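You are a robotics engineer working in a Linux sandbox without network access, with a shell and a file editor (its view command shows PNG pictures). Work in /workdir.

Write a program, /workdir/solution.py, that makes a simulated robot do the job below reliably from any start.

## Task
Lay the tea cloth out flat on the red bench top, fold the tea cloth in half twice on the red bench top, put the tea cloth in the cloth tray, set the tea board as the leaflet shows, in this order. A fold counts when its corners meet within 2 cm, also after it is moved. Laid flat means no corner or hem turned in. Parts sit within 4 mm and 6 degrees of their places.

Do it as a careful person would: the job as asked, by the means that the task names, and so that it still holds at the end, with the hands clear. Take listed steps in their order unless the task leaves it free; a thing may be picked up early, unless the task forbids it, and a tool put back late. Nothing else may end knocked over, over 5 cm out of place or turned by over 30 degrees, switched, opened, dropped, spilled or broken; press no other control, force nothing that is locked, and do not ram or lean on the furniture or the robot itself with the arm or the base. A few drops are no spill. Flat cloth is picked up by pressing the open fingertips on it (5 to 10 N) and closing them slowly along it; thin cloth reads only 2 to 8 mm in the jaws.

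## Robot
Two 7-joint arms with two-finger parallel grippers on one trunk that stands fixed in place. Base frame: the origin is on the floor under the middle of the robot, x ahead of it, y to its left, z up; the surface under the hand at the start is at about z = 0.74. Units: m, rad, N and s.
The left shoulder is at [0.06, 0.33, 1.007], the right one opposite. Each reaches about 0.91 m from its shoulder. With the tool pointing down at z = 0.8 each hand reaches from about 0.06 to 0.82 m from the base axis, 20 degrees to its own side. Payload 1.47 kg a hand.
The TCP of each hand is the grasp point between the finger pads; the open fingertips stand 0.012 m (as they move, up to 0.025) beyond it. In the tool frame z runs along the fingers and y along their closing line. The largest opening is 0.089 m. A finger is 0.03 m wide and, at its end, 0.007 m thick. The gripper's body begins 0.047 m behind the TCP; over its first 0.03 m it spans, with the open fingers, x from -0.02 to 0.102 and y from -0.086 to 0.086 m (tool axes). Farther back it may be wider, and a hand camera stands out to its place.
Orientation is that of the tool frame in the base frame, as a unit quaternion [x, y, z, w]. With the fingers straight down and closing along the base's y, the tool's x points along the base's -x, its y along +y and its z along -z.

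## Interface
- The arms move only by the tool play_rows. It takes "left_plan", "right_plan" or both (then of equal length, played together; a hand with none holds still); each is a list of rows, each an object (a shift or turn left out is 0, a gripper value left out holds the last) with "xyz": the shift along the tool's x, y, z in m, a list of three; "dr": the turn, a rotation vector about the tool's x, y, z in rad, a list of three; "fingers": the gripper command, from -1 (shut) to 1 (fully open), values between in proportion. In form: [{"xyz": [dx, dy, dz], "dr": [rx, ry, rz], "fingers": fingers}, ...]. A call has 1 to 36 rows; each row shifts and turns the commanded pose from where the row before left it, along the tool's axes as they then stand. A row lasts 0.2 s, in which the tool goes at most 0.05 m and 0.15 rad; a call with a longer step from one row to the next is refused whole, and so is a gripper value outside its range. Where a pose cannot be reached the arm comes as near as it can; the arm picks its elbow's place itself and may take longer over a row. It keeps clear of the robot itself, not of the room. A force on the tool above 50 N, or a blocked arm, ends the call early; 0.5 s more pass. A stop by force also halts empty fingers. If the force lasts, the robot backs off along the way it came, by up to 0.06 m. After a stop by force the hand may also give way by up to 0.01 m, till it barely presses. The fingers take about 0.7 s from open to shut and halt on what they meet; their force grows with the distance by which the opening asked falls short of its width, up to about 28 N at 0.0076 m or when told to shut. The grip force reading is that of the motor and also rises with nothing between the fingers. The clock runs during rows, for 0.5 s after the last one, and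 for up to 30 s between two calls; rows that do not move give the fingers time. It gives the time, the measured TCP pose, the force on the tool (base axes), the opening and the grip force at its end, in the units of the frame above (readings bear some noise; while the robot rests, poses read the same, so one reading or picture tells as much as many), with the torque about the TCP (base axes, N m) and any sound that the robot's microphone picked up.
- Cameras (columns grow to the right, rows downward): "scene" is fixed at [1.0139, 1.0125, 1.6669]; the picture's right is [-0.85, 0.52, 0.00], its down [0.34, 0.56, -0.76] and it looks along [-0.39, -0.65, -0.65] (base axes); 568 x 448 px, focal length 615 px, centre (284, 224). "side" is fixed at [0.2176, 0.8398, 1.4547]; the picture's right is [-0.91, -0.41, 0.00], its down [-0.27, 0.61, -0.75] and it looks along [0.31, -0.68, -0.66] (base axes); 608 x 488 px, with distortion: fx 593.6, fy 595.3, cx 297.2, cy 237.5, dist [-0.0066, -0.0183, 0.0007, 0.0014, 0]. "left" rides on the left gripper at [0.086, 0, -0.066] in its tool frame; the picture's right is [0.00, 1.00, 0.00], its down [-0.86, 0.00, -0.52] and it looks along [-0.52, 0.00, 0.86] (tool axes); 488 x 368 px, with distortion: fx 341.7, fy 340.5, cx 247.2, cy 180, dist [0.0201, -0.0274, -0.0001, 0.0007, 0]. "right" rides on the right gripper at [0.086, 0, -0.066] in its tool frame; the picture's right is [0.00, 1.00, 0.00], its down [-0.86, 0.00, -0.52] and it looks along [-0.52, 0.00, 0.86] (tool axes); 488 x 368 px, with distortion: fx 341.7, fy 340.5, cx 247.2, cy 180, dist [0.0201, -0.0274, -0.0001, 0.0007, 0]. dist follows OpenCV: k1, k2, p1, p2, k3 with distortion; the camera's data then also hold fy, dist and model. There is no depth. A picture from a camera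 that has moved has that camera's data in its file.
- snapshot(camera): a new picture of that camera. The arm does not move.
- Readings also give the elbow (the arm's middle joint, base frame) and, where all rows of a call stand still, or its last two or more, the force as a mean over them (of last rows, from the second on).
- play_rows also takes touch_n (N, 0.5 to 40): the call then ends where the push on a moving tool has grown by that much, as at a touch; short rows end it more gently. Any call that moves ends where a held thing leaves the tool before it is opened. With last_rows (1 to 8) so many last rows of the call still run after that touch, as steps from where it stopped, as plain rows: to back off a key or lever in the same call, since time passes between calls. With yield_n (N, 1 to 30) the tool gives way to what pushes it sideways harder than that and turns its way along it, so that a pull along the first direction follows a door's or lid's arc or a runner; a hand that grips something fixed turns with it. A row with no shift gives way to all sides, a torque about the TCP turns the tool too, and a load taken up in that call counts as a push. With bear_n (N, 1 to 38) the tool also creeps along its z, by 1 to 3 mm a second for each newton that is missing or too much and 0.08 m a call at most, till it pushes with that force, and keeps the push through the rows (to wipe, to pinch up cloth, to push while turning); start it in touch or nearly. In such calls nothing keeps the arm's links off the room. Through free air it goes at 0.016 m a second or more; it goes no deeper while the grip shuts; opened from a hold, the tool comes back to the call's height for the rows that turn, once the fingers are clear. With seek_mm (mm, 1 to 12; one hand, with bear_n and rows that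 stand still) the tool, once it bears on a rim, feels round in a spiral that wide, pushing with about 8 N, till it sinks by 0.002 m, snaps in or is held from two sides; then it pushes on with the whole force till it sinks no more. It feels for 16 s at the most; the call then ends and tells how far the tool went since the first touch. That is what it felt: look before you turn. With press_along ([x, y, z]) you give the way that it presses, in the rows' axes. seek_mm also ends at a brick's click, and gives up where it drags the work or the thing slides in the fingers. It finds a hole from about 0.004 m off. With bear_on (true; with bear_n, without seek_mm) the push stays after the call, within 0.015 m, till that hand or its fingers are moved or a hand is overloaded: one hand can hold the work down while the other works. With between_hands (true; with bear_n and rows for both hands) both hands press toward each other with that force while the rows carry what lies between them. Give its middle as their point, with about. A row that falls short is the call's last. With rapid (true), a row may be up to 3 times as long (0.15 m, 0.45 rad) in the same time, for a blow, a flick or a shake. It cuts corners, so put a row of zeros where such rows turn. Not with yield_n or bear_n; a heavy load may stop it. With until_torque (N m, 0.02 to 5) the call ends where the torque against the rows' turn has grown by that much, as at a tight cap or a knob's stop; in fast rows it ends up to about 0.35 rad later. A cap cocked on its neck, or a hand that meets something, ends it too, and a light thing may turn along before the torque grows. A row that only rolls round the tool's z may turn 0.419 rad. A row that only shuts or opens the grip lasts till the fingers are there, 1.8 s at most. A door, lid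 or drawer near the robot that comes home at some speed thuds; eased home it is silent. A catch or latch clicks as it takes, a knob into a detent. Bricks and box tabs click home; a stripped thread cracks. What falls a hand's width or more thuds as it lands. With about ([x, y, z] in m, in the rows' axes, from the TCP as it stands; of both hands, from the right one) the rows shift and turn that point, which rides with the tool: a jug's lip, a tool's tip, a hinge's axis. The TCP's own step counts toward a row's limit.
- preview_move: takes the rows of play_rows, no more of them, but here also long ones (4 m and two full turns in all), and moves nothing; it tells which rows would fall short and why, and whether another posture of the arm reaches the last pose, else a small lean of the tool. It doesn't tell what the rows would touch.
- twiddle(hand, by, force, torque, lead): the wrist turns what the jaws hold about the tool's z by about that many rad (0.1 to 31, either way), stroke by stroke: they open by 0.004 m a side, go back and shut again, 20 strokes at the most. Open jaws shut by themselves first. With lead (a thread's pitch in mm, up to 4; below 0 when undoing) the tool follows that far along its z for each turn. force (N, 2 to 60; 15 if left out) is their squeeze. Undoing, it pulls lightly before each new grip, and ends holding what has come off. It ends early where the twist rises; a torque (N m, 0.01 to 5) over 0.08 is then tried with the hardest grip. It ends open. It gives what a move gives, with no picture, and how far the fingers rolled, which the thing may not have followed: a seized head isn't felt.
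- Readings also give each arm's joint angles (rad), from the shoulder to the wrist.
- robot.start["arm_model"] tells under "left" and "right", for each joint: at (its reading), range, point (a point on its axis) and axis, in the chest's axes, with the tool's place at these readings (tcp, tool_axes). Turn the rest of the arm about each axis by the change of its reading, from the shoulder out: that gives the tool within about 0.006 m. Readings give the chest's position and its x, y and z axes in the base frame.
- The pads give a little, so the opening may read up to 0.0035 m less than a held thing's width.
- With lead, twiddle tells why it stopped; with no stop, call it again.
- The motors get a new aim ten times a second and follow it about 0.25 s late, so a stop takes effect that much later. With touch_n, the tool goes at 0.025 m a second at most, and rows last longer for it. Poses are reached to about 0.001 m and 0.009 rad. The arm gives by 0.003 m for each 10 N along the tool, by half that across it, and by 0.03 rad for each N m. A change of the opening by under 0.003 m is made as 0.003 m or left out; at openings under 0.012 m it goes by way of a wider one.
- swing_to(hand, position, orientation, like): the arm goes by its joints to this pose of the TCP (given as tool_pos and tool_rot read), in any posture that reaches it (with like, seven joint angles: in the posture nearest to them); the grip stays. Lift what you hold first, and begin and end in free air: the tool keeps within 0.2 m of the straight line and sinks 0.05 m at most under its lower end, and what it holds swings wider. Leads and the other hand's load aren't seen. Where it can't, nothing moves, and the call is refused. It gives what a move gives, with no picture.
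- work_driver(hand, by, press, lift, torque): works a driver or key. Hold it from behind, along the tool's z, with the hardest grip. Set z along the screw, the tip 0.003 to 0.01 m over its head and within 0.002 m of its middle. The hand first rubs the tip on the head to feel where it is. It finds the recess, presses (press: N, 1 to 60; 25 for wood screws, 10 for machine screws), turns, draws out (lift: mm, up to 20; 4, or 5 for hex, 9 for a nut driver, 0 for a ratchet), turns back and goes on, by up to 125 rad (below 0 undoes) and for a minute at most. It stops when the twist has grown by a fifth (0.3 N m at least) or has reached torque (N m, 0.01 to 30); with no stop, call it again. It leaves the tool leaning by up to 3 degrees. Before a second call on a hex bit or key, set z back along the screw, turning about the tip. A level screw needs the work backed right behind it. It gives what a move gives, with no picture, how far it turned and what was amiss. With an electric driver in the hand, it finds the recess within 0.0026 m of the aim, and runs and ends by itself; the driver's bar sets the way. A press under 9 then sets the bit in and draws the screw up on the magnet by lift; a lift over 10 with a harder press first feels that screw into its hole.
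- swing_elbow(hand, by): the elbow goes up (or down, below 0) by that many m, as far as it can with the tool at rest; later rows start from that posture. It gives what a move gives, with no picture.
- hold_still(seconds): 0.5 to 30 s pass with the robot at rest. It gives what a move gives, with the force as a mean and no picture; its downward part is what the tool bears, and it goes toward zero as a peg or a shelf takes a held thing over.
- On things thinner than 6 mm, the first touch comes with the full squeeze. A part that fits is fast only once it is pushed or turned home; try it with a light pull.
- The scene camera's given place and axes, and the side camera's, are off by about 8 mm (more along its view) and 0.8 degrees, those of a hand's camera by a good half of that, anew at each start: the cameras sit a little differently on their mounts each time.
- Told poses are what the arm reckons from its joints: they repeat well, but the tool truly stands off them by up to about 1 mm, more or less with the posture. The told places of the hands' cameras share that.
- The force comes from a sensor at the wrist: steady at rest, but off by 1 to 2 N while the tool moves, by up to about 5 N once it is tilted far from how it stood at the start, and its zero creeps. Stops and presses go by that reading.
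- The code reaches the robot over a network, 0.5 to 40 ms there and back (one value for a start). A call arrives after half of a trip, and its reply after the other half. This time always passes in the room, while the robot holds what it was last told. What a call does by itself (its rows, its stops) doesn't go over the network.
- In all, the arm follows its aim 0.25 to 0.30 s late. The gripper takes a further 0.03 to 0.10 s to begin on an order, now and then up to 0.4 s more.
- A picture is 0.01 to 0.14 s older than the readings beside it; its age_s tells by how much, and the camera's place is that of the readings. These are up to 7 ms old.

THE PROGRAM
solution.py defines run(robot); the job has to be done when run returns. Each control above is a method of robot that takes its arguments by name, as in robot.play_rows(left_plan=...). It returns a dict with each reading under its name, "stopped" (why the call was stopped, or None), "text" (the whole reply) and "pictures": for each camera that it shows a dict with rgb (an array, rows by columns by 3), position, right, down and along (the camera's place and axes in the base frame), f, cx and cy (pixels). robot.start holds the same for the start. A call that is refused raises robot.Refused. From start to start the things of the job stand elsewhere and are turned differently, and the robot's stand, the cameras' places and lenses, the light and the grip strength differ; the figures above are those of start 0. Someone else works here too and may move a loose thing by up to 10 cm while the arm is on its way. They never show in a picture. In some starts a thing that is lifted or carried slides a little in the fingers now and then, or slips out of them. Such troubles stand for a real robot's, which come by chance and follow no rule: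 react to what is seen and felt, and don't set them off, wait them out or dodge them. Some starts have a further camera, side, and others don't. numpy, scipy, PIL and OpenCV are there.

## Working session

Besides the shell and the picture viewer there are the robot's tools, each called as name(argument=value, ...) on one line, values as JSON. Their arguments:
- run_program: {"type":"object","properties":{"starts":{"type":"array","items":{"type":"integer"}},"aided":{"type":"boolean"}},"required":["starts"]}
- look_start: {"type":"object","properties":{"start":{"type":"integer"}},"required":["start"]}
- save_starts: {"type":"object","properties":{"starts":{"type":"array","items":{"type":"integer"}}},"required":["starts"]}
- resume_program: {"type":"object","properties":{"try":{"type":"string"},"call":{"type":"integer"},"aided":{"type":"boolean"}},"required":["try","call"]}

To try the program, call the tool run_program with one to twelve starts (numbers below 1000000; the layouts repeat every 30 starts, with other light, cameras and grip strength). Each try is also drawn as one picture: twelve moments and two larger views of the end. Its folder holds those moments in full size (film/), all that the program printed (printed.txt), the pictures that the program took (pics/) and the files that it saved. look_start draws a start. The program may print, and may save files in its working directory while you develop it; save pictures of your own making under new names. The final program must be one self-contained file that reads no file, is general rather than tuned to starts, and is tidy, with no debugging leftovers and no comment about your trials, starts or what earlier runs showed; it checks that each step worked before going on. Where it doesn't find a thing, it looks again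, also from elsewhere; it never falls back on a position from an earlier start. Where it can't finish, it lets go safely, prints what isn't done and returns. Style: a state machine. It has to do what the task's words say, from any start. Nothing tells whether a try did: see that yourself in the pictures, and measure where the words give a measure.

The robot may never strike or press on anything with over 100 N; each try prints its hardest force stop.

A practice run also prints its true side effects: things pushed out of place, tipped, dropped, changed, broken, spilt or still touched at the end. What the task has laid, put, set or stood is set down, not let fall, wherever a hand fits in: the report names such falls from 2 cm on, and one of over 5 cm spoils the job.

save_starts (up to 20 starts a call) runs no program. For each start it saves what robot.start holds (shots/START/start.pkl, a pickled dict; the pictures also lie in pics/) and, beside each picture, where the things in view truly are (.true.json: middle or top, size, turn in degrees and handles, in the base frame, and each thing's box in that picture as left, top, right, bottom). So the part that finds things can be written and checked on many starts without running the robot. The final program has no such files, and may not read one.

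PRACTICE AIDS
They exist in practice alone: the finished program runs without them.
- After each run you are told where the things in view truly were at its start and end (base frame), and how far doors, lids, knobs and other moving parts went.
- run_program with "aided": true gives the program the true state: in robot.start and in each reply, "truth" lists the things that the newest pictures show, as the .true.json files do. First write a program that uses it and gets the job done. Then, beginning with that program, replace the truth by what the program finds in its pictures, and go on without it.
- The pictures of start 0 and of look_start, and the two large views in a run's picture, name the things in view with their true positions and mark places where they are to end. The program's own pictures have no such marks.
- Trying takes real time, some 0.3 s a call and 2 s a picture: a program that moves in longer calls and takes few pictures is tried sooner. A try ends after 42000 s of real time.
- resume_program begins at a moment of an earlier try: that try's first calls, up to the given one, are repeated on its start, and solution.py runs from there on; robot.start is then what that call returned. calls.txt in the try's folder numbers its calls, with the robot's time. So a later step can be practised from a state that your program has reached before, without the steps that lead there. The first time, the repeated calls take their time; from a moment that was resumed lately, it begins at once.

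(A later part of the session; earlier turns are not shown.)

```bash
cd /workdir; sed -n 1,420p dev/m_cloth.py
```

```text
CLOTH_SIDE = 0.295
CHECK = 0.0297
SHUT_TIP = tip_length(0.003)
PLEAT = 0.055
HEM_INSET = 0.014
BLUNT = 0.0105
TOW_RANGE = 0.085


def tips_at(hand, xy, height, yaw, lean=(0, 0)):
    """The pose with the shut fingertips at a height over a place of the bench."""
    return pose_at(hand, above(xy, height), yaw, lean, beyond=SHUT_TIP)


def outline_of(mask, grid):
    """The edge of a region, anticlockwise, as points 2 mm apart."""
    found = cv2.findContours(mask.astype(np.uint8), cv2.RETR_EXTERNAL, cv2.CHAIN_APPROX_NONE)[0]
    edge = max(found, key=len)[:, 0, ::-1].astype(float)
    edge = grid.low + grid.cell * ndimage.gaussian_filter1d(edge, 1.5, axis=0, mode="wrap")
    edge = np.vstack([edge, edge[:1]])
    run = np.r_[0, np.cumsum(norm(np.diff(edge, axis=0)))]
    even = np.arange(0, run[-1], 0.002)
    edge = np.c_[np.interp(even, run, edge[:, 0]), np.interp(even, run, edge[:, 1])]
    return edge if cv2.contourArea(edge.astype(np.float32), True) > 0 else edge[::-1]


def fit_line(points):
    way = np.linalg.svd(points - points.mean(0), full_matrices=False)[2][0]
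    return points.mean(0), way * np.sign(way @ (points[-1] - points[0]) + 1e-12)


def crossing(first, second):
    (p, e), (q, f) = first, second
    return p + e * np.linalg.solve(np.c_[e, -f], q - p)[0]


Hem = namedtuple("Hem", "way length")
Corner = namedtuple("Corner", "at hems skew index")


def corners_of(edge):
    """The corners of an outline, with the straight edges that leave them."""
    ahead, behind = np.roll(edge, -9, 0) - edge, np.roll(edge, 9, 0) - edge
    bend = np.arctan2(ahead[:, 0] * behind[:, 1] - ahead[:, 1] * behind[:, 0], (ahead * behind).sum(1)) % (2 * PI)
    corners = []
    for i in np.flatnonzero((bend == ndimage.minimum_filter1d(bend, 15, mode="wrap")) & (bend < 2.3)):
        lines, hems = [], []
        for way in (1, -1):
            points = edge[(i + way * np.arange(160)) % len(edge)]
            count = 10
            while count < 159:
                sag = (points[3:count + 1] - points[3]) @ across(unit(points[count + 1] - points[3]))
                if abs(sag).max() > 0.003 + 0.00005 * count:
                    break
                count += 1
            lines.append(fit_line(points[3:min(count, 36)]))
            hems.append(Hem(lines[-1][1], count * 0.002))
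        angle = np.arccos(np.clip(hems[0].way @ hems[1].way, -1, 1))
        if 0.5 < angle < 2.3:
            tip = crossing(*lines)
            corners.append(Corner(tip if norm(tip - edge[i]) < 0.008 else edge[i], hems, abs(angle - PI / 2), i))
    return corners


def quad_of(edge):
    """The four corners that the straight sides of a roughly rectangular outline make."""
    box = cv2.boxPoints(cv2.minAreaRect((edge * 1000).astype(np.float32))) / 1000
    lines = []
    for p, q in zip(box, np.roll(box, -1, 0)):
        along, off = (edge - p) @ unit(q - p) / norm(q - p), abs((edge - p) @ across(unit(q - p)))
        points = edge[(along > 0.1) & (along < 0.9) & (off < 0.03)]
        lines.append(fit_line(points if len(points) >= 10 else np.array([p, q])))
    return np.array([crossing(lines[i - 1], lines[i]) for i in range(4)])


def cloth_cells(view, grid, level):
    image, shown = view.plan(grid, BENCH_Z + level, view.tints())
    mask = shown & (image[..., 0] > 0.3) & (image[..., 1] > -0.17) & (image[..., 2] > -0.9)
    return ndimage.binary_opening(ndimage.binary_closing(mask, iterations=2))


def inward_of(edge, span):
    """The way into a region at each point of its outline."""
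    ways = np.roll(edge, -span, 0) - np.roll(edge, span, 0)
    return ways[:, ::-1] * [-1, 1] / norm(ways)[:, None]


def beat_along(edge, light, grid):
    """For each point of an outline, how well the check repeats along it: well at a hem, badly at a fold on the bias."""
    rows = grid.sample(light, edge[:, None] + np.arange(0.004, 0.021, 0.004)[:, None] * inward_of(edge, 5)[:, None])
    rows -= ndimage.gaussian_filter1d(rows, 7, axis=0, mode="wrap")
    wave = rows.mean(1) * np.exp(2j * PI * 0.002 * np.arange(len(edge)) / CHECK)
    real, imaginary, power = ndimage.gaussian_filter1d([wave.real, wave.imag, (rows ** 2).mean(1)], 10, mode="wrap")
    return 2 * (real ** 2 + imaginary ** 2) / (power + 1e-9)


class Sight:
    """The cloth as it lies in a picture."""

    def __init__(self, view, grid, allowed, level):
        image, shown = view.plan(grid, BENCH_Z + level)
        mask = largest(ndimage.binary_fill_holes(cloth_cells(view, grid, level) & allowed))
        self.area = mask.sum() * grid.cell ** 2
        if self.area < 0.004:
            raise Trouble("the cloth is not in view")
        self.edge = outline_of(mask, grid)
        self.beat = beat_along(self.edge, np.log(image[..., 0] + np.float32(10)), grid)
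        self.centre = grid.points()[mask].mean(0)
        depth = ndimage.distance_transform_edt(mask)
        self.core = grid.points()[depth > 0.8 * depth.max()]
        self.inner = grid.points()[depth > min(0.028 / grid.cell, 0.8 * depth.max())]
        room = ndimage.distance_transform_edt(shown & allowed) * grid.cell
        self.corners = [c for c in corners_of(self.edge) if grid.sample(room, c.at) > 0.004]
        self.quad = quad_of(self.edge)
        self.sides = norm(self.quad - np.roll(self.quad, 1, 0))
        self.middles = (self.quad + np.roll(self.quad, 1, 0)) / 2
        self.tips, self.cuts = map(np.array, zip(*[self.corner_near(i) for i in range(4)]))

    def corner_near(self, i):
        """Where the hems at a corner of the quad meet, and how far short of that the cloth ends."""
        corner = self.quad[i]
        out = unit(unit(corner - self.quad[i - 1]) + unit(corner - self.quad[i - 3]))
        at = np.argmax(self.edge @ out)
        lines = [fit_line(self.edge[(at + way * np.arange(14, 34)) % len(self.edge)]) for way in (1, -1)]
        if abs(lines[0][1] @ lines[1][1]) > 0.6:
            return corner, max((corner - self.edge[at]) @ out, 0.02)
        tip = crossing(*lines)
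        return tip, max((tip - self.edge[at]) @ out, (corner - self.edge[at]) @ out - 0.003)

    def dent(self):
        """How far the outline falls back from the quad, away from its corners."""
        inward = np.array([(self.edge - p) @ across(unit(q - p)) for p, q in zip(self.quad, np.roll(self.quad, -1, 0))])
        return abs(inward).min(0)[norm(self.edge[:, None] - self.quad).min(1) > 0.02].max()

    def open_share(self):
        return self.area / CLOTH_SIDE ** 2

    def is_flat(self):
        return self.open_share() > 0.97 and self.sides.min() > 0.285 and self.cuts.max() < BLUNT and self.dent() < 0.008

    def is_stack(self):
        return 0.12 < self.sides.min() and self.sides.max() < 0.175 and self.dent() < 0.02

    def stretches(self):
        """Stretches of the outline that may be hems, as their likelihood and indices, the likeliest first."""
        edge, count = self.edge, len(self.edge)
        ahead, behind = (np.roll(edge, -12, 0) - edge) @ [1, 1j], (edge - np.roll(edge, 12, 0)) @ [1, 1j]
        bend = np.angle(ahead / behind).clip(0, 1.5)
        total = np.r_[0, np.cumsum(np.tile(self.beat - 0.22, 3))] * 0.002
        first, steps = np.mgrid[:count, 60:152]
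        last = (first + steps) % count
        scores = total[first + steps] - total[first] + norm(edge[last] - edge[first]) - 0.002 * steps + 0.02 * (bend[first] + bend[last])
        while scores.max() > 0.06:
            best = np.unravel_index(scores.argmax(), scores.shape)
            yield scores[best], (first[best] + np.arange(steps[best] + 1)) % count
            scores[abs((first + steps / 2 - first[best] - steps[best] / 2 + count / 2) % count - count / 2) < 70] = 0

    def span_and_sag(self, path):
        """How far apart the ends of a stretch are, and how far its points lie inward of the line between them."""
        points = self.edge[path] - self.edge[path[0]]
        return norm(points[-1]), points @ across(unit(points[-1]))

    def whole_hems(self):
        """The hems that lie nearly straight, anticlockwise: each end's place and the way along the hem from there."""
        hems = []
        for score, path in self.stretches():
            span, sag = self.span_and_sag(path)
            if score > 0.085 and span > 0.235 and abs(sag).max() < 0.033:
                lines = [(self.edge[own[0]], *fit_line(self.edge[own[5:38]])) for own in (path, path[::-1])]
                hems.append([(middle + way * (way @ (end - middle)), way) for end, middle, way in lines])
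        return hems

    def slack_hems(self):
        """Pairs of spots on the cloth that a slack hem may join, the likelier ones first."""
        paths = [(1 + score, path) for score, path in self.stretches() if self.span_and_sag(path)[0] > 0.18]
        for p, q in permutations(self.corners, 2):
            path = (p.index + np.arange((q.index - p.index) % len(self.edge) + 1)) % len(self.edge)
            span, sag = self.span_and_sag(path)
            if len(path) < 165 and 0.11 < span < 0.25:
                straight = sum(min(hem.length, 0.1) for hem in p.hems + q.hems)
                paths.append((straight + 0.3 * self.beat[path].mean() - 0.2 * (p.skew + q.skew) - 3 * sag.max(), path))
        spots = self.edge + 0.018 * inward_of(self.edge, 9)
        return [spots[path[[0, -1]]] for _, path in sorted(paths, key=lambda option: -option[0])]


def side_bearing(hand):
    """The way in which a hand faces the cloth that hangs from the other."""
    return -SIDE[hand] * (PI / 2 - 0.2)


def hanging_mask(view):
    """The cloth that hangs into a picture taken from the side."""
    image = view.tints()
    mask = (image[..., 0] > 0.25) & (image[..., 1] > -0.15) & (view.clear > 0)
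    return ndimage.binary_opening(ndimage.binary_closing(mask, iterations=2))


def hung_at(pose, offsets):
    """Where points of a hanging cloth are, given from the fingertips and turning with the hand."""
    return pose[:3] + SHUT_TIP * rotation(pose)[:, 2] + offsets @ Rot.from_euler("z", pose[3]).as_matrix().T


def tip_from_views(views, clear):
    """The low point of a hanging cloth at which most pictures show a tip before the clear bench."""
    cells = np.mgrid[-0.14:0.14:0.004, -0.14:0.14:0.004, 0.012:0.13:0.004].reshape(3, -1).T
    offsets = cells - [0, 0, hung_at(views[-1][1], np.zeros(3))[2] - BENCH_Z]
    votes = np.zeros(len(cells))
    for view, pose in views:
        mask = hanging_mask(view)
        under = cv2.dilate(np.roll(mask, 1, 0).astype(np.uint8), np.ones((10, 21), np.uint8), anchor=(10, 9))
        tips = np.argwhere(mask & (under == 0))[:, ::-1]
        tips = tips[clear(view.ground(tips, BENCH_Z))] if len(tips) else tips
        pixels = view.project(hung_at(pose, offsets))
        if len(tips):
            votes += np.exp(-spatial.KDTree(tips).query(pixels, distance_upper_bound=30)[0] ** 2 / 200)
        votes -= np.minimum(lookup(ndimage.distance_transform_edt(~mask & (view.clear > 0)), pixels) / 20, 1) ** 2
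    best = np.argmax(np.where(votes > 1.3, votes - 20 * cells[:, 2], -np.inf))
    dbg(log, "votes", votes[best], cells[best])
    return offsets[best] if votes[best] > 1.3 else None


def lay_track(length, drag):
    """How far a hand still has to go, and its height, as it lays down what hangs from it."""
    arc = [(1.0, 1.0, 1.0), (0.66, 0.79, 0.5), (0.24, 0.39, 0.3), (0.06, 0.16, 0.2)]
    return ([(length + drag + 0.025, length + 0.025)]
            + [(length * far + drag * share, length * high) for far, high, share in arc] + [(0, 0.01)])


class Cloth:
    """Looks at the cloth, pinches it and lets it go."""

    def __init__(self, arms, bench):
        self.arms, self.bench = arms, bench
        self.inward = {}

    def look(self, hand, at, distance=0.5, level=0.002, within=None):
        grid = Grid(at - 0.3, at + 0.3, 0.0015)
        self.arms.move({hand: view_pose(above(at - [0.06 * distance, 0], 0), distance, PI, hand=hand)}, width=OPEN)
        view = self.arms.view(hand)
        sight = Sight(view, grid, within.distance(grid.points()) < 0.04 if within else self.bench.open_cells(grid), level)
        dbg(show_sight, self, view, sight, grid)
        return sight

    def retire(self, hands):
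        self.arms.shift(hands, [0, 0, 0.1])
        self.arms.park(hands)

    def holds(self, hand):
        return 0.0006 < self.arms.width(hand) < 0.012

    def let_go(self):
        """Lays down whatever hangs from the hands, and takes them away."""
        arms, zone = self.arms, self.bench.zone
        holders = [hand for hand in HANDS if self.holds(hand) and arms.tip(hand)[2] > BENCH_Z + 0.04]
        away = [hand for hand in HANDS if hand not in holders and norm(arms.pose(hand)[:3] - arms.rest[hand][:3]) > 0.03]
        for hand in away:
            arms.grip([hand], np.clip(arms.width(hand) + 0.02, 0.05, OPEN))
        for hand in sorted(away, key=lambda hand: -arms.pose(hand)[0]):
            arms.shift([hand], [0, 0, max(BENCH_Z + 0.16 - arms.pose(hand)[2], 0)], step=0.02, rapid=False)
            arms.park([hand])
        if holders:
            arms.move({hand: [tips_at(hand, zone + [far, SIDE[hand] * 0.1], high, arms.pose(hand)[3])
                              for far, high in ((0.05, 0.3), (0.02, 0.15), (-0.1, 0.03))] for hand in holders}, step=0.03, rapid=False)
            arms.grip(holders, 0.05)
            arms.shift(holders, [0, 0, 0.05], step=0.02, rapid=False)
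            self.retire(holders)

    def grip_yaw(self, hand, place, way, turn=None):
        """The yaw for jaws that close along a way; with a turn, they are to lay out the cloth afterwards."""
        ends = [] if turn is None else [self.bench.zone + [x, SIDE[hand] * 0.15] for x in (-0.15, 0.15)]
        changes = np.array([0] + [turn + easy_yaw(hand, place) - easy_yaw(hand, end) for end in ends])

        def cost(yaw):
            strain = abs(twist(hand, place, yaw) + changes).max()
            facing = heading(yaw + (turn or 0))
            distances, heights = self.bench.surroundings(place - 0.09 * heading(yaw))
            return (max(strain, 2.2) + 10 * max(strain - 2.8, 0) + max(facing[1] * SIDE[hand], 0) + 0.05 * facing[0]
                    + 100 * max(0.045 - distances[heights > 0.07].min(), 0))
        return min((angle_of(way) + PI / 2, angle_of(way) - PI / 2), key=cost)

    def strain(self, places, yaws):
        """How hard it is for both hands to work at these places at once."""
        gap = min(arm_gap({hand: tips_at(hand, places[hand], z, yaws[hand]) for hand in HANDS}) for z in (0, 0.12))
        return 10 * sum(max(reach(hand, places[hand]) - 0.66, 0) for hand in HANDS) + 100 * max(0.01 - gap, 0)

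    def pinch(self, grips, width, lead=1.0, lift=0.025):
        """Gathers a pleat. Each hand's grip is the place of its outer finger, the way to its inner
        finger and its yaw; with a lead of 1 the inner finger stays put, with 0 both move alike."""
        arms = self.arms
        ways = {}
        for hand, (place, inward, yaw) in grips.items():
            middle = place + inward * (width / 2 + 0.0035)
            ways[hand] = [pose_at(hand, above(middle, z), yaw, beyond=tip_length(width)) for z in (0.12, 0.035)]
        arms.move(ways, width=width)
        for hand in grips:
            arms.shift([hand], [0, 0, BENCH_Z - 0.008 - arms.tip(hand)[2]], step=0.005, touch_n=3)
        self.inward.update({hand: rotation(arms.pose(hand)).T @ np.r_[grips[hand][1], 0] for hand in grips})
        self.slide_jaws(grips, np.r_[np.arange(width, 0.0125, -0.006), 0], lead, 9)
        arms.shift(grips, [0, 0, lift], step=0.0125)
        dbg(st, arms, "held", grips)
        if not all(self.holds(hand) for hand in grips):
            raise Trouble("the pinch holds no cloth")

    def slide_jaws(self, hands, widths, lead, force):
        plans = {hand: [{}, {}] + [{"fingers": finger_command(new), "xyz": (self.inward[hand] * lead * (old - new) / 2).tolist()}
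                                   for old, new in zip(widths, widths[1:])] + [{}] for hand in hands}
        self.arms.play(plans, bear_n=force)

    def unpinch(self, hands, width=PLEAT, lead=1.0, floor=0.002):
        """Presses the pleats down and draws them out again."""
        arms = self.arms
        arms.move({hand: arms.pose(hand) + [0, 0, BENCH_Z + floor - arms.tip(hand)[2], 0, 0, 0] for hand in hands}, step=0.01)
        self.slide_jaws(hands, np.r_[0.003, np.arange(0.012, width + 0.008, 0.006)], lead, 6)
        arms.shift(hands, [0, 0, 0.04], step=0.02, rapid=False)

    def slip_off(self, hand, width, *then):
        """Opens a hand a little and draws it back along its fingers."""
        arms = self.arms
        arms.grip([hand], width)
        pose = arms.pose(hand)
        arms.move({hand: [pose - np.r_[0.033 * rotation(pose)[:, 2], 0, 0, 0], *then]}, step=0.02)


class Spreader(Cloth):
    """Gets the cloth to lie flat."""

    def take_up(self, sight, turn):
        """Takes the cloth by the top of a heap, or else by a pleat, and lifts it. Returns the hand."""
        arms = self.arms
        place = sight.core[np.argmax(sight.core @ heading(turn))]
        hand = "left" if reach("left", place) < max(reach("right", place), 0.62) else "right"
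        arms.move({OTHER[hand]: arms.rest[OTHER[hand]]})
        if sight.open_share() < 0.6 and sight.dent() > 0.02:
            arms.move({hand: [tips_at(hand, place, z, PI) for z in (0.13, 0.075)]}, width=0.04)
            arms.move({hand: tips_at(hand, place, 0.02, PI)}, step=0.005, touch_n=2)
            arms.grip([hand], 0)
            dbg(st, arms, "ridge", [hand])
        if not self.holds(hand):
            self.pinch({hand: (place - [0, 0.025], heading(PI / 2), PI)}, 0.043, 0)
        arms.move({hand: [tips_at(hand, place, 0.42, PI), self.hang(hand, 0.42)]}, step=0.03)
        return hand

    def hang(self, holder, height, turn=0.0):
        """The pose in which a hand lets the cloth hang over the work place."""
        return tips_at(holder, self.bench.zone, height, easy_yaw(holder, self.bench.zone) + SIDE[holder] * turn)

    def hanging_tip(self, holder, height):
        """Turns the hanging cloth before the other hand's camera. Returns its lowest tip."""
        arms, viewer, zone = self.arms, OTHER[holder], self.bench.zone
        post = view_pose(above(zone, 0.1), 0.36, side_bearing(viewer), -0.55)
        plane = np.mgrid[-0.12:0.12:0.004, 0.004:0.1:0.004]
        plane = above(zone, 0) + plane[0, ..., None] * np.r_[across(heading(post[3])), 0] + plane[1, ..., None] * [0, 0, 1]
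        for _ in range(5):
            arms.move({holder: self.hang(holder, height, 2.0), viewer: post})
            view = arms.view(viewer, 0.8)
            cloth = lookup(hanging_mask(view), view.project(plane))
            lowest = plane[cloth][:, 2].min() - BENCH_Z if cloth.sum() > 20 else 0.145
            height = float(np.clip(height + 0.055 - lowest, 0.16, 0.47))
            if 0.006 < lowest < 0.1:
                break
        views = []
        for turn in np.linspace(2.0, -1.0, 6):
            arms.move({holder: self.hang(holder, height, turn)})
            views.append((arms.view(viewer, 0.6), arms.pose(holder)))
        tip = tip_from_views(views, lambda points: abs(points[:, :2] - zone).max(1) < 0.22)
        dbg(check_tip, self, views, tip)
        if tip is None:
            raise Trouble("no tip of the hanging cloth shows")
        return tip

    def take_tip(self, holder, tip):
        """The free hand takes a hanging tip from the side, and the holder lets go. Returns who holds."""
        arms, taker = self.arms, OTHER[holder]
        length = -tip[2]
        way = heading(side_bearing(taker))
        ahead = np.r_[way, 0]
        pose = min((self.hang(holder, length + 0.13, turn) for turn in np.linspace(-1.0, 2.2, 17)),
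                   key=lambda pose: hung_at(pose, tip) @ ahead + 0.005 * heading(pose[3])[1] * SIDE[holder])
        aim = hung_at(pose, tip) + [0, 0, 0.012]

        def sideways(point):
            return pose_at(taker, point, angle_of(way), way * (PI / 2 - 0.3), beyond=0.008)

        arms.move({holder: pose, taker: sideways(aim - 0.15 * ahead + [0, 0, 0.04])})
        arms.move({taker: sideways(aim - 0.06 * ahead)}, width=0.075)
        arms.move({taker: sideways(aim)}, step=0.02)
        arms.grip([taker], 0)
        dbg(st, arms, "air")
        if not self.holds(taker):
            arms.shift([taker], -0.15 * ahead + [0, 0, 0.04], width=OPEN)
            return holder
        span = max(0.75 * length, 0.1)
        arms.move({hand: tips_at(hand, self.bench.zone + [0, SIDE[hand] * span / 2], 0.4, -SIDE[hand] * PI / 2, [0, -SIDE[hand] * 0.45])
                   for hand in HANDS}, step=0.03)
        arms.grip([holder], OPEN)
        arms.shift([holder], [0, SIDE[holder] * 0.15, 0.03])
        return taker

    def look_past(self, holder):
        """Looks at the cloth with the free hand, and returns the corners that show."""
        corners = self.look(OTHER[holder], self.bench.zone - [0, SIDE[holder] * 0.03]).corners
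        if not corners:
            raise Trouble("no corner of the cloth shows")
        return corners

    def hoist(self, holder):
        self.arms.move({holder: self.hang(holder, 0.44), OTHER[holder]: self.arms.rest[OTHER[holder]]})
        if self.arms.askew(holder):
            self.arms.swing(holder, self.hang(holder, 0.44))
        if not self.holds(holder):
            raise Trouble("the cloth has left the hand")

    def lay_kite(self, holder, length, turn):
        """Lays down what hangs from one hand, so that its lowest corner trails flat. Returns that corner."""
        bench, side = self.bench, SIDE[holder]
        end = np.array([max(bench.zone[0] - 0.2, bench.near + 0.01), bench.zone[1] + side * 0.15])
        while reach(holder, end) < 0.29:
            end[0] += 0.005
        depth = min(bench.far - 0.04, bench.zone[0] + 0.2) - end[0]
        trail = heading(-side * max(np.arccos(min(depth / (length + 0.07), 1)), 0.5))
```

```bash
cd /workdir; sed -n 421,830p dev/m_cloth.py
```

```text
        poses = [tips_at(holder, end + trail * far, high, -side * (PI / 2 + turn)) for far, high in lay_track(length, 0.045)]
        self.hoist(holder)
        self.arms.move({holder: poses[0]})
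        self.arms.move({holder: poses[1:]}, step=0.03)
        return max(self.look_past(holder), key=lambda corner: corner.at @ trail)

    def pinch_hem(self, hand, corner, hem, width, skip=0.0):
        """Pinches along a hem while the other hand holds the cloth."""
        way, other = corner.hems[hem].way, corner.hems[1 - hem].way
        place = corner.at + way * (0.008 + skip) + HEM_INSET * unit(other - way * (other @ way))
        turn = wrap(PI / 2 - angle_of(SIDE[hand] * (place + way * width - self.arms.tip(OTHER[hand])[:2])))
        self.pinch({hand: (place, way, self.grip_yaw(hand, place, way, turn))}, width)

    def side_corner(self, holder):
        """The corner that lies a hem's length from a hand, and the number of that hem; or None."""
        held, found = self.arms.tip(holder)[:2], []
        for corner in self.look_past(holder):
            aims = [hem.way @ unit(held - corner.at) for hem in corner.hems]
            hem = int(np.argmax(aims))
            if (0.2 < norm(held - corner.at) < 0.325 and corner.skew < 0.35 and aims[hem] > 0.8
                    and corner.hems[hem].length > 0.07 and corner.hems[1 - hem].length > 0.025):
                found.append((corner, hem))
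        return max(found, key=lambda option: option[0].at[0], default=None)

    def open_kite(self, holder, length, turn, least):
        """From a hold on one corner, lays the cloth out by a second one. Returns whether that one showed.
        It goes on only if the trailing corner has a straight hem of the least length."""
        hand = OTHER[holder]
        corner = self.lay_kite(holder, length, turn)
        hem = int(corner.hems[1].length > corner.hems[0].length)
        dbg(log, "kite", turn, [h.length for h in corner.hems])
        if corner.hems[hem].length < least:
            return False
        self.pinch_hem(hand, corner, hem, 0.07, np.clip(corner.hems[hem].length - 0.085, 0, 0.05))
        self.lay_pair(1, 0.255, 0.42, holder)
        self.unpinch([hand])
        self.retire([hand])
        found = self.side_corner(holder)
        if not found:
            return False
        corner, hem = found
        self.pinch_hem(hand, corner, hem, PLEAT)
        self.lay_pair(-1, 0.29, 0.32, holder, SIDE[holder] * 0.04)
        self.arms.grip([holder], 0.05)
        self.retire([holder])
        self.unpinch([hand])
        self.retire([hand])
        return True

    def stretch(self, most):
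        arms = self.arms
        apart = arms.tip("left") - arms.tip("right")
        arms.move({hand: arms.pose(hand) + np.r_[SIDE[hand] * unit(apart) * (most - norm(apart)) / 2, 0, 0, 0] for hand in HANDS},
                  step=0.005, touch_n=1.5)
        dbg(log, "stretch", norm(apart), norm(arms.tip("left") - arms.tip("right")))
        return norm(arms.tip("left") - arms.tip("right"))

    def lay_pair(self, trail, length, most, holder=None, aside=0.0, press=True):
        """Lifts what both hands hold, squares it to the robot and lays it down, trailing to +x or -x.
        A holder has a corner, not a pleat."""
        arms, zone = self.arms, self.bench.zone
        apart = (arms.tip("left") - arms.tip("right"))[:2]
        middle = (arms.tip("left") + arms.tip("right"))[:2] / 2
        turn = wrap(PI / 2 - angle_of(apart))
        yaws = {hand: arms.pose(hand)[3] for hand in HANDS}
        turns = {hand: twist(hand, zone, -SIDE[hand] * PI / 2) - twist(hand, zone, yaws[hand]) if hand == holder else turn for hand in HANDS}

        def both(centre, high, span, done, lean):
            line = heading(angle_of(apart) + done * turn)
            return {hand: tips_at(hand, centre + SIDE[hand] * line * span / 2, high, yaws[hand] + done * turns[hand],
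                                  -SIDE[hand] * lean * line) for hand in HANDS}

        def follow(stages, step):
            arms.move({hand: [stage[hand] for stage in stages] for hand in HANDS}, step=step)

        def crowding(end):
            places = [end + [0, SIDE[hand] * (most - 0.04 + 0.1 * (hand != holder)) / 2] for hand in HANDS]
            return max(0.025 - self.bench.surroundings(places)[0].min(), 0)

        x = max(zone[0] - trail * (CLOTH_SIDE / 2 - HEM_INSET), 0.28)
        end = min((np.array([x, zone[1] + aside + shift]) for shift in (0, 0.02, -0.02, 0.04, -0.04, 0.06, -0.06)), key=crowding)
        room = self.bench.far - 0.03 - end[0] if trail > 0 else end[0] - 0.2
        track = lay_track(length, np.clip(room - length - 0.025, 0.01, 0.05))
        start, top = end + [trail * track[0][0], 0], track[0][1] + 0.02
        span = min(norm(apart) - 0.005, 0.29)
        lifted = middle + 0.6 * (zone - middle)
        follow([both(middle, 0.08, span, 0, 0.1), both(lifted, top, span, 0, 0.2)]
               + [both(lifted + done * (start - lifted), top, span, done, 0.2) for done in (0.25, 0.5, 0.75, 1)], 0.035)
        span = self.stretch(most) - 0.004
        follow([both(end + [trail * far, 0], high, span, 1, 0.2 * min(high / 0.1, 1)) for far, high in track[:-1]]
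               + [both(end, 0.028, span, 1, 0)] + press * [both(end, 0.006, span - 0.03, 1, 0)], 0.03)

    def drag(self, ways, width):
        """Presses each hand on the cloth at the first of its poses, and takes it through the others."""
        arms = self.arms
        arms.move({hand: [way[0] + [0, 0, z, 0, 0, 0] for z in (0.14, 0.05)] for hand, way in ways.items()}, width=width)
        for hand in ways:
            arms.shift([hand], [0, 0, -0.063], step=0.005, touch_n=3)
        dbg(st, arms, "pressed", list(ways))
        if max(arms.tip(hand)[2] for hand in ways) > BENCH_Z + 0.025:
            raise Trouble("something hard lies under the cloth")
        arms.move({hand: way + np.array([0, 0, arms.pose(hand)[2] - way[0][2], 0, 0, 0]) for hand, way in ways.items()}, step=0.015, bear_n=5)
        dbg(st, arms, "drawn", list(ways))
        self.lift_off(list(ways))

    def lift_off(self, hands):
        """Takes hands off the cloth, slowly at first, and opens them in case it has caught between the fingers."""
        self.arms.nudge({hand: [np.array([0, 0, z]) for z in (0.0007,) * 5 + (0.01, 0.015)] for hand in hands})
        self.arms.grip(hands, 0.06)
        self.retire(hands)

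    def slide_way(self, sight, points, way, most):
        """The poses, by hand, for sliding the cloth by the foremost of some points as far as there is room, and how far that is."""
        offsets = points - sight.centre
        place = points[np.argmax(offsets @ way - 0.7 * abs(offsets @ across(way)))]
        runs = np.linspace(0, most, int(most / 0.02) + 2)
        outlines = sight.edge[::8] + runs[:, None, None] * way
        room = np.minimum(self.bench.surroundings(outlines)[0].min(-1), self.bench.inset(outlines))
        free = (room > np.minimum(room[0] - 0.002, 0.008)).all(1)
        options = []
        for hand, turn in product(HANDS, (0, 0.8, -0.8, 1.5, -1.5)):
            places = place + runs[:, None] * way
            poses = np.array([tips_at(hand, at, 0.003, easy_yaw(hand, places.mean(0)) + turn) for at in places])
            gaps = self.bench.gaps(poses, 0.03)
            count = max(np.argmin(np.r_[free & (gaps > 0.007) & (abs(reach(hand, places) - 0.505) < 0.225), False]), 1)
            options.append((runs[count - 1] + min(gaps[:count].min(), 0.02) - 0.05 * abs(reach(hand, places).mean() - 0.47) - 0.003 * abs(turn),
                            {hand: poses[:count]}, runs[count - 1]))
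        return max(options, key=lambda option: option[0])[1:]

    def slide_heap(self, sight):
        """Slides the cloth as it lies to the work place. Returns whether the way was free."""
        by = self.bench.zone - sight.centre
        ways, run = self.slide_way(sight, sight.core, unit(by), norm(by))
        dbg(log, "slide", by, run)
        if run > 0.03:
            self.drag(ways, 0.03)
        return run > 0.03

    def shift_heap(self, sight):
        """Slides the cloth away from what stands by it, or else lifts it away."""
        bench = self.bench
        options = [(way, *self.slide_way(sight, sight.core, way, 0.16)) for way in FAN[::2]]
        _, ways, run = max(options, key=lambda option: 2 * option[2] - norm(sight.centre + option[2] * option[0] - bench.zone))
        dbg(log, "shift", run)
        if run > 0.07:
            self.drag(ways, 0.03)
            return
        places = bench.zone + np.mgrid[-0.1:0.11:0.02, -0.2:0.21:0.02].reshape(2, -1).T
        room = np.min([bench.surroundings(places)[0].min(-1), bench.inset(places), norm(places - sight.centre)], axis=0)
        hand = self.take_up(sight, 0)
        self.arms.move({hand: [tips_at(hand, places[np.argmax(room)], z, PI) for z in (0.42, 0.04)]}, step=0.03)
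        self.arms.grip([hand], 0.05)
        self.arms.shift([hand], [0, 0, 0.05], step=0.02, rapid=False)
        self.retire([hand])

    def tow(self, sight, tried):
        """Slides the cloth away from a blunt corner or a short side, so that what is turned under rolls out.
        It favours ways that were not tried lately, and returns the one it took, or None."""
        middle = sight.quad.mean(0)
        blunt = np.clip((sight.cuts - 0.006) / 0.012, 0, 1.5)
        short = np.clip((CLOTH_SIDE - norm(sight.middles - np.roll(sight.middles, 2, 0))) / 0.02, 0, 1.5)
        options = []
        for start, need in zip([*sight.quad, *sight.middles], [*blunt, *(short + 0.4 * (blunt + np.roll(blunt, 1)))]):
            way, off = unit(middle - start), sight.centre - self.bench.zone
            ways, run = self.slide_way(sight, sight.inner, way, np.sqrt(max(TOW_RANGE ** 2 - (off @ across(way)) ** 2, 0)) - off @ way)
            if run > 0.05:
                options.append(((need + 0.4) * min(run, 0.11) / (1 + 3 * sum(max(way @ old - 0.5, 0) * 2 for old in tried)), way, ways, run))
        if not options:
            return None
        _, way, ways, run = max(options, key=lambda option: option[0])
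        dbg(log, "tow", way, run, list(ways), "blunt", blunt, "short", short)
        self.drag(ways, 0.03)
        return way

    def draw_ways(self, left, right, body):
        """The cost and each hand's poses for drawing two spots apart and square to the robot, in the work place."""
        middle, turn = (left + right) / 2, wrap(PI / 2 - angle_of(left - right))
        end = self.bench.zone + [0.11 * np.sign(across(left - right) @ (body - middle)), 0]
        shares = np.linspace(0, 1, 7)
        spans = np.maximum(np.interp(shares, [0, 0.4, 1], [0, 0.24, 0.275]), norm(left - right))

        def way(hand, offset):
            poses = []
            for share, span in zip(shares, spans):
                inward = -SIDE[hand] * turned(unit(left - right), share * turn)
                spot, yaw = middle + share * (end - middle) - inward * span / 2, angle_of(inward) + offset
                lean = tips_at(hand, spot, 0, yaw, np.interp(span, [0.17, 0.26], [0.3, 0.01]) * inward)[4:]
                poses.append(tips_at(hand, spot + 0.027 * lean, 0.003, yaw, lean))
            twists = np.unwrap([twist(hand, pose, pose[3]) for pose in poses])
            return (0.3 * abs(offset) + 10 * max(abs(twists).max() - 2.6, 0) + 5 * max(norm(poses[0][4:]) - 0.5, 0)
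                    + 1000 * max(0.012 - self.bench.gaps(poses, 0.014).min(), 0)), np.array(poses)

        costs, ways = zip(*[min((way(hand, offset) for offset in np.linspace(-1.5, 1.5, 7)), key=lambda option: option[0]) for hand in HANDS])
        gap = min(arm_gap(dict(zip(HANDS, poses))) for poses in zip(*ways))
        return sum(costs) + 0.5 * abs(turn) + 300 * max(-gap, 0), dict(zip(HANDS, ways))

    def draw_hem(self, sight, skip):
        """Presses on both ends of a hem and draws it straight, skipping so many of the likelier ones. Returns whether it had room."""
        pairs = sight.slack_hems()[:4]
        pairs = dbg(pick_pairs, self, sight, pairs, skip)
        for pair in pairs[skip:] + pairs[:skip]:
            cost, ways = min((self.draw_ways(*ends, sight.centre) for ends in (pair, pair[::-1])), key=lambda option: option[0])
            dbg(log, "draw cost %.2f" % cost)
            if cost < 5:
                self.drag(ways, 0.014)
                return True
        return False

    def hem_grips(self, sight, trails=(1, -1)):
        """For each whole hem that both hands can pinch, the grips for that, and the way in which the
        cloth trails along x once the hem is squared to the robot."""
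        found = []
        for hem in sight.whole_hems():
            options = []
            for trail in trails:
                ends = dict(zip(HANDS, hem[::trail]))
                turn = wrap(PI / 2 - angle_of(ends["left"][0] - ends["right"][0]))
                grips = {}
                for hand, (at, way) in ends.items():
                    place = at + 0.007 * way + trail * SIDE[hand] * HEM_INSET * across(way)
                    grips[hand] = place, way, self.grip_yaw(hand, place, way, turn)
                strain = self.strain({hand: place + PLEAT * way for hand, (place, way, _) in grips.items()}, {hand: grips[hand][2] for hand in HANDS})
                options.append((0.5 * abs(turn) + strain + 9 * (abs(turn) > 2.2), grips, trail))
            cost, grips, trail = min(options, key=lambda option: option[0])
            dbg(log, "hem cost %.2f" % cost)
            if cost < 2.5:
                found.append((grips, trail))
        return found

    def lay_anew(self, grips, trail):
        """Takes the cloth by both ends of a hem and lays it out again."""
        self.pinch(grips, PLEAT)
        self.lay_pair(trail, 0.285, norm(self.arms.tip("left") - self.arms.tip("right")) + 0.03)
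        self.unpinch(HANDS)
        self.retire(HANDS)

    def turn_over(self, grips):
        """Takes the cloth by a hem and lays it on its other face, so that what was turned under comes on top."""
        arms = self.arms
        self.pinch(grips, PLEAT)
        self.lay_pair(1, 0.285, norm(arms.tip("left") - arms.tip("right")) + 0.03, press=False)
        arms.grip(HANDS, 0.03)
        arms.move({hand: [arms.pose(hand) + [x, 0, z, 0, 0, 0] for x, z in ((-0.01, -0.017), (-0.06, -0.02))] for hand in HANDS}, step=0.012, rapid=False)
        self.lift_off(HANDS)

    def pull_apart(self, tips, cuts, sweep):
        """Holds the cloth down near the blunter of two opposite corners and draws out the other one. To sweep,
        the first hand then goes outward, just clear of the cloth, and turns out a flap that may lie on top."""
        arms = self.arms
        insets = 0.035 + np.minimum(2 * np.maximum(cuts - 0.005, 0), 0.12)
        insets[np.argmin(cuts)] += 0.008
        options = []
        for order in ((0, 1), (1, 0)):
            ends = dict(zip(HANDS, order))
            outward = {hand: unit(tips[end] - tips[1 - end]) for hand, end in ends.items()}
            places = {hand: tips[end] - insets[end] * outward[hand] for hand, end in ends.items()}
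            yaws = {hand: self.grip_yaw(hand, places[hand], outward[hand]) for hand in HANDS}
            options.append((self.strain(places, yaws) - outward["left"][1], ends, outward, places, yaws))
        _, ends, outward, places, yaws = min(options, key=lambda option: option[0])
        arms.move({hand: [tips_at(hand, places[hand], z, yaws[hand]) for z in (0.1, 0.025)] for hand in HANDS}, width=0)
        for hand in HANDS:
            arms.shift([hand], [0, 0, -0.033], step=0.005, touch_n=2)
        drawer = next(hand for hand in HANDS if ends[hand] == np.argmin(cuts))
        holder = OTHER[drawer]
        pull = np.clip(0.426 - norm(tips[0] - tips[1]), 0.007, 0.06)
        count = int(pull / 0.006) + 1
        arms.nudge({hand: [np.zeros(3)] + [np.r_[outward[hand] * pull / count * (hand == drawer), 0]] * count for hand in HANDS}, bear_n=4)
        dbg(st, arms, "pulled %.3f" % pull)
        if sweep and cuts.max() > 0.008:
            arms.play({drawer: [{}] * 4}, bear_n=9, bear_on=True)
            count = int((insets[ends[holder]] + 0.012) / 0.008) + 1
            arms.nudge({holder: [np.array([0, 0, 0.001])] * 3 + [np.r_[0.008 * outward[holder], 0]] * count})
            dbg(st, arms, "swept")
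        self.lift_off(HANDS)

    def smooth(self, sight, sweep):
        """Draws out both diagonals, the one with the blunter corner last. It sweeps where a corner is blunt or a side short."""
        shortfall = CLOTH_SIDE - 0.008 - np.minimum(sight.sides, np.roll(sight.sides, -1))
        cuts = np.maximum(sight.cuts, np.minimum(0.7 * shortfall, 0.025) * sweep)
        for i in sorted((0, 1), key=lambda i: cuts[i::2].max()):
            self.pull_apart(sight.tips[i::2], cuts[i::2], sweep)


class Folder(Cloth):
    """Folds the flat cloth and puts it away."""

    def fold_first(self, sight):
        """Lifts the middle line at both hems and lays the halves down together, keeping hold of it.
        Returns where the loose corners should lie."""
        arms = self.arms
        ends = {hand: sight.middles[np.argmax(SIDE[hand] * sight.middles[:, 1])] for hand in HANDS}
        line = unit(ends["left"] - ends["right"])
        ends = {hand: ends[hand] - SIDE[hand] * 0.012 * line for hand in HANDS}
        way, todo = across(line), HANDS
        for aside in (0, 0.003, -0.003):
            self.pinch({hand: (ends[hand] + way * (aside - 0.0235), way, angle_of(-SIDE[hand] * line)) for hand in todo}, 0.04, 0, 0.01)
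            todo = [hand for hand in todo if arms.width(hand) > 0.005]
            if not todo:
                break
            self.unpinch(todo, 0.04, 0)
        else:
            raise Trouble("the middle line does not come up cleanly")
        half = np.array([0, norm(ends["left"] - ends["right"]) / 2])
        track = lay_track(0.137, np.clip(self.bench.fold[0] - 0.41, 0.03, 0.06))
        ways = {}
        for hand in HANDS:
            lay = [tips_at(hand, self.bench.fold + SIDE[hand] * half - [far, 0], max(high, 0.02), -SIDE[hand] * PI / 2,
                           [-0.8 * (1 - (high - 0.01) / track[0][1]), 0]) for far, high in track]
            ways[hand] = [tips_at(hand, arms.tip(hand), 0.19, arms.pose(hand)[3]), lay[0] + [0, 0, 0.03, 0, 0, 0], *lay]
        arms.move({hand: way[:3] for hand, way in ways.items()}, step=0.03)
        arms.wait(0.5)
        arms.move({hand: way[3:] for hand, way in ways.items()}, step=0.02)
        return self.bench.fold + np.array([[-0.129, -CLOTH_SIDE / 2], [-0.129, CLOTH_SIDE / 2]])

    def loose_corners(self, expected):
        """The loose corners at the right and the left end of the once-folded cloth."""
        corners = self.look("left", expected.mean(0) + [0.04, 0], 0.42).corners
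        found = np.array([min([corner.at for corner in corners] + [place + 1], key=lambda at: norm(at - place)) for place in expected])
        dbg(log, "loose", found, "off", (found - expected) * 1000)
        if norm(found - expected).max() > 0.04:
            raise Trouble("the first fold is not clean")
        return found

    def fold_second(self, corners):
        """The left hand raises the fold, so that the right can take the short side by its faces and turn it over."""
        arms, chord = self.arms, 0.074
        self.slip_off("left", 0.016, tips_at("left", arms.tip("left") + [0.02, 0, 0], 0.12, -PI / 2))
        corners = self.loose_corners(corners)
        along = unit(corners[1] - corners[0])
        back = -across(along)

        def at(a, b):
            return corners[0] + a * along + b * back

        def ridge(a, b, high, lean=0.4):
            return tips_at("left", at(a, b), high, angle_of(-along), -0.5 * along - lean * back)

        def side(a, high):
            return pose_at("right", above(at(a, 0.084), high), angle_of(-back) + 0.55, 0.8 * along, tip_length(0.04))

        arms.move({"left": ridge(0.117, 0.135, 0.14)}, width=0.045)
        arms.move({"right": tips_at("right", at(0.024, 0.107), 0.06, angle_of(along), -0.5 * back), "left": ridge(0.117, 0.135, 0.1)}, step=0.02)
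        arms.move({"left": ridge(0.085, 0.11, 0.025)}, step=0.015)
        arms.grip(["left"], 0)
        dbg(st, arms, "ridge", ["left"])
        if not self.holds("left"):
            raise Trouble("the fold was missed")
        self.slip_off("right", 0.016, tips_at("right", at(-0.05, 0.13), 0.13, angle_of(along) + 0.3, 0.3 * along - 0.2 * back), side(-0.05, 0.1))
        arms.move({"left": ridge(0.091, 0.0975, 0.054)}, step=0.015)
        for depth, low in ((0.032, 0.022), (0.042, 0.022), (0.05, 0.018)):
            arms.move({"right": side(-0.04, 0.04)}, width=0.04)
            dbg(side_shot, arms, "right", "raised")
            arms.move({"right": [side(-0.02, low), side(depth, low)]}, step=0.01)
            arms.grip(["right"], 0)
            dbg(st, arms, "side", ["right"])
            if arms.width("right") > min(arms.width("left"), 0.0025) - 0.00025:
                break
            arms.grip(["right"], 0.04)
            arms.move({"right": side(-0.02, low)}, step=0.01, rapid=False)
        else:
            raise Trouble("the short side was not taken whole")
        arms.move({"right": tips_at("right", at(depth, chord), 0.024, angle_of(-back), 0.7 * along), "left": ridge(0.077, 0.122, 0.018, 0.6)}, step=0.01)
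        self.slip_off("left", 0.02, ridge(0.177, 0.14, 0.15, 0))
        corners = self.loose_corners(corners)
        along = unit(corners[1] - corners[0])
        back = -across(along)
        depth, chord = np.array([along, back]) @ (arms.tip("right")[:2] - corners[0]) + [0, 0.005]
        length = norm(corners[1] - corners[0]) + 0.45 * np.clip(0.022 - depth, -0.025, 0.015)
        dbg(log, "chord %.3f depth %.3f length %.3f" % (chord, depth, norm(corners[1] - corners[0])))
        arms.park(["left"])
        path = ((0.054, 0, 0.05, 0.4), (0.11, 0, 0.05, 0.2), (length - 0.09, 0, 0.04, 0.15), (length - 0.036, 0, 0.028, 0.15),
                (length - 0.022, 0, 0.022, 0.05), (length - 0.011, 0, 0.018, -0.45))
        way = [tips_at("right", at(a, chord + b), high, angle_of(-back), lean * along) for a, b, high, lean in path]
        arms.move({"right": way}, step=0.02)
        dbg(scene_spread, arms, "held")
        self.slip_off("right", 0.02, tips_at("right", at(length + 0.012, chord), 0.1, angle_of(-back)))
        self.retire(["right"])
        return at(0.75 * length, chord)

    def squeeze_edge(self, edge, way, yaw):
        """Takes all layers at an edge, with one finger on them and the other on the bench. Returns how far in it holds."""
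        arms = self.arms
        for depth in (0.043, 0.05, 0.038):
            width = depth + 0.008
            middle = edge + way * (depth - width / 2)
            arms.move({"left": [pose_at("left", above(middle, z), yaw, 0.1 * way, tip_length(width)) for z in (0.08, 0.035)]}, width=width)
            arms.shift(["left"], [0, 0, BENCH_Z - 0.008 - arms.tip("left")[2]], step=0.005, touch_n=3)
            self.inward["left"] = rotation(arms.pose("left")).T @ np.r_[way, 0]
            self.slide_jaws(["left"], np.r_[np.arange(width, 0.0125, -0.004), 0], 1, 7)
            dbg(st, arms, "shut", ["left"])
            arms.shift(["left"], [0, 0, 0.015], step=0.0075)
            dbg(st, arms, "edge", ["left"])
            if 0.0028 < arms.width("left") < 0.0085:
                return depth
            self.unpinch(["left"], width, 1, 0.004)
        raise Trouble("the grip does not hold all layers")

    def stow(self, edge, places, yaws):
        """Takes the folded cloth by the edge of its first fold and draws it over the bench and the tray's rim."""
        arms = self.arms
        ways = np.c_[np.cos(yaws), np.sin(yaws)]
        arms.move({"left": tips_at("left", edge, 0.14, yaws[0] + PI / 2)})
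        depth = self.squeeze_edge(edge, -ways[0], yaws[0] + PI / 2)
        spots = places + ((arms.tip("left")[:2] - places[0]) @ ways[0]) * ways
        to_go = np.r_[np.cumsum(norm(np.diff(spots, axis=0))[::-1])[::-1], 0]
        heights = np.interp(to_go, [0, 0.03, 0.08, 0.2, 0.28], [0.016, 0.04, 0.06, 0.06, 0.02])
        poses = [tips_at("left", spot, height, yaw + PI / 2, -0.1 * way) for spot, height, yaw, way in zip(spots, heights, yaws, ways)]
        arms.move({"left": poses[1:]}, step=0.02)
        dbg(st, arms, "in tray", ["left"])
        self.unpinch(["left"], depth + 0.004, 1, 0.009)
```

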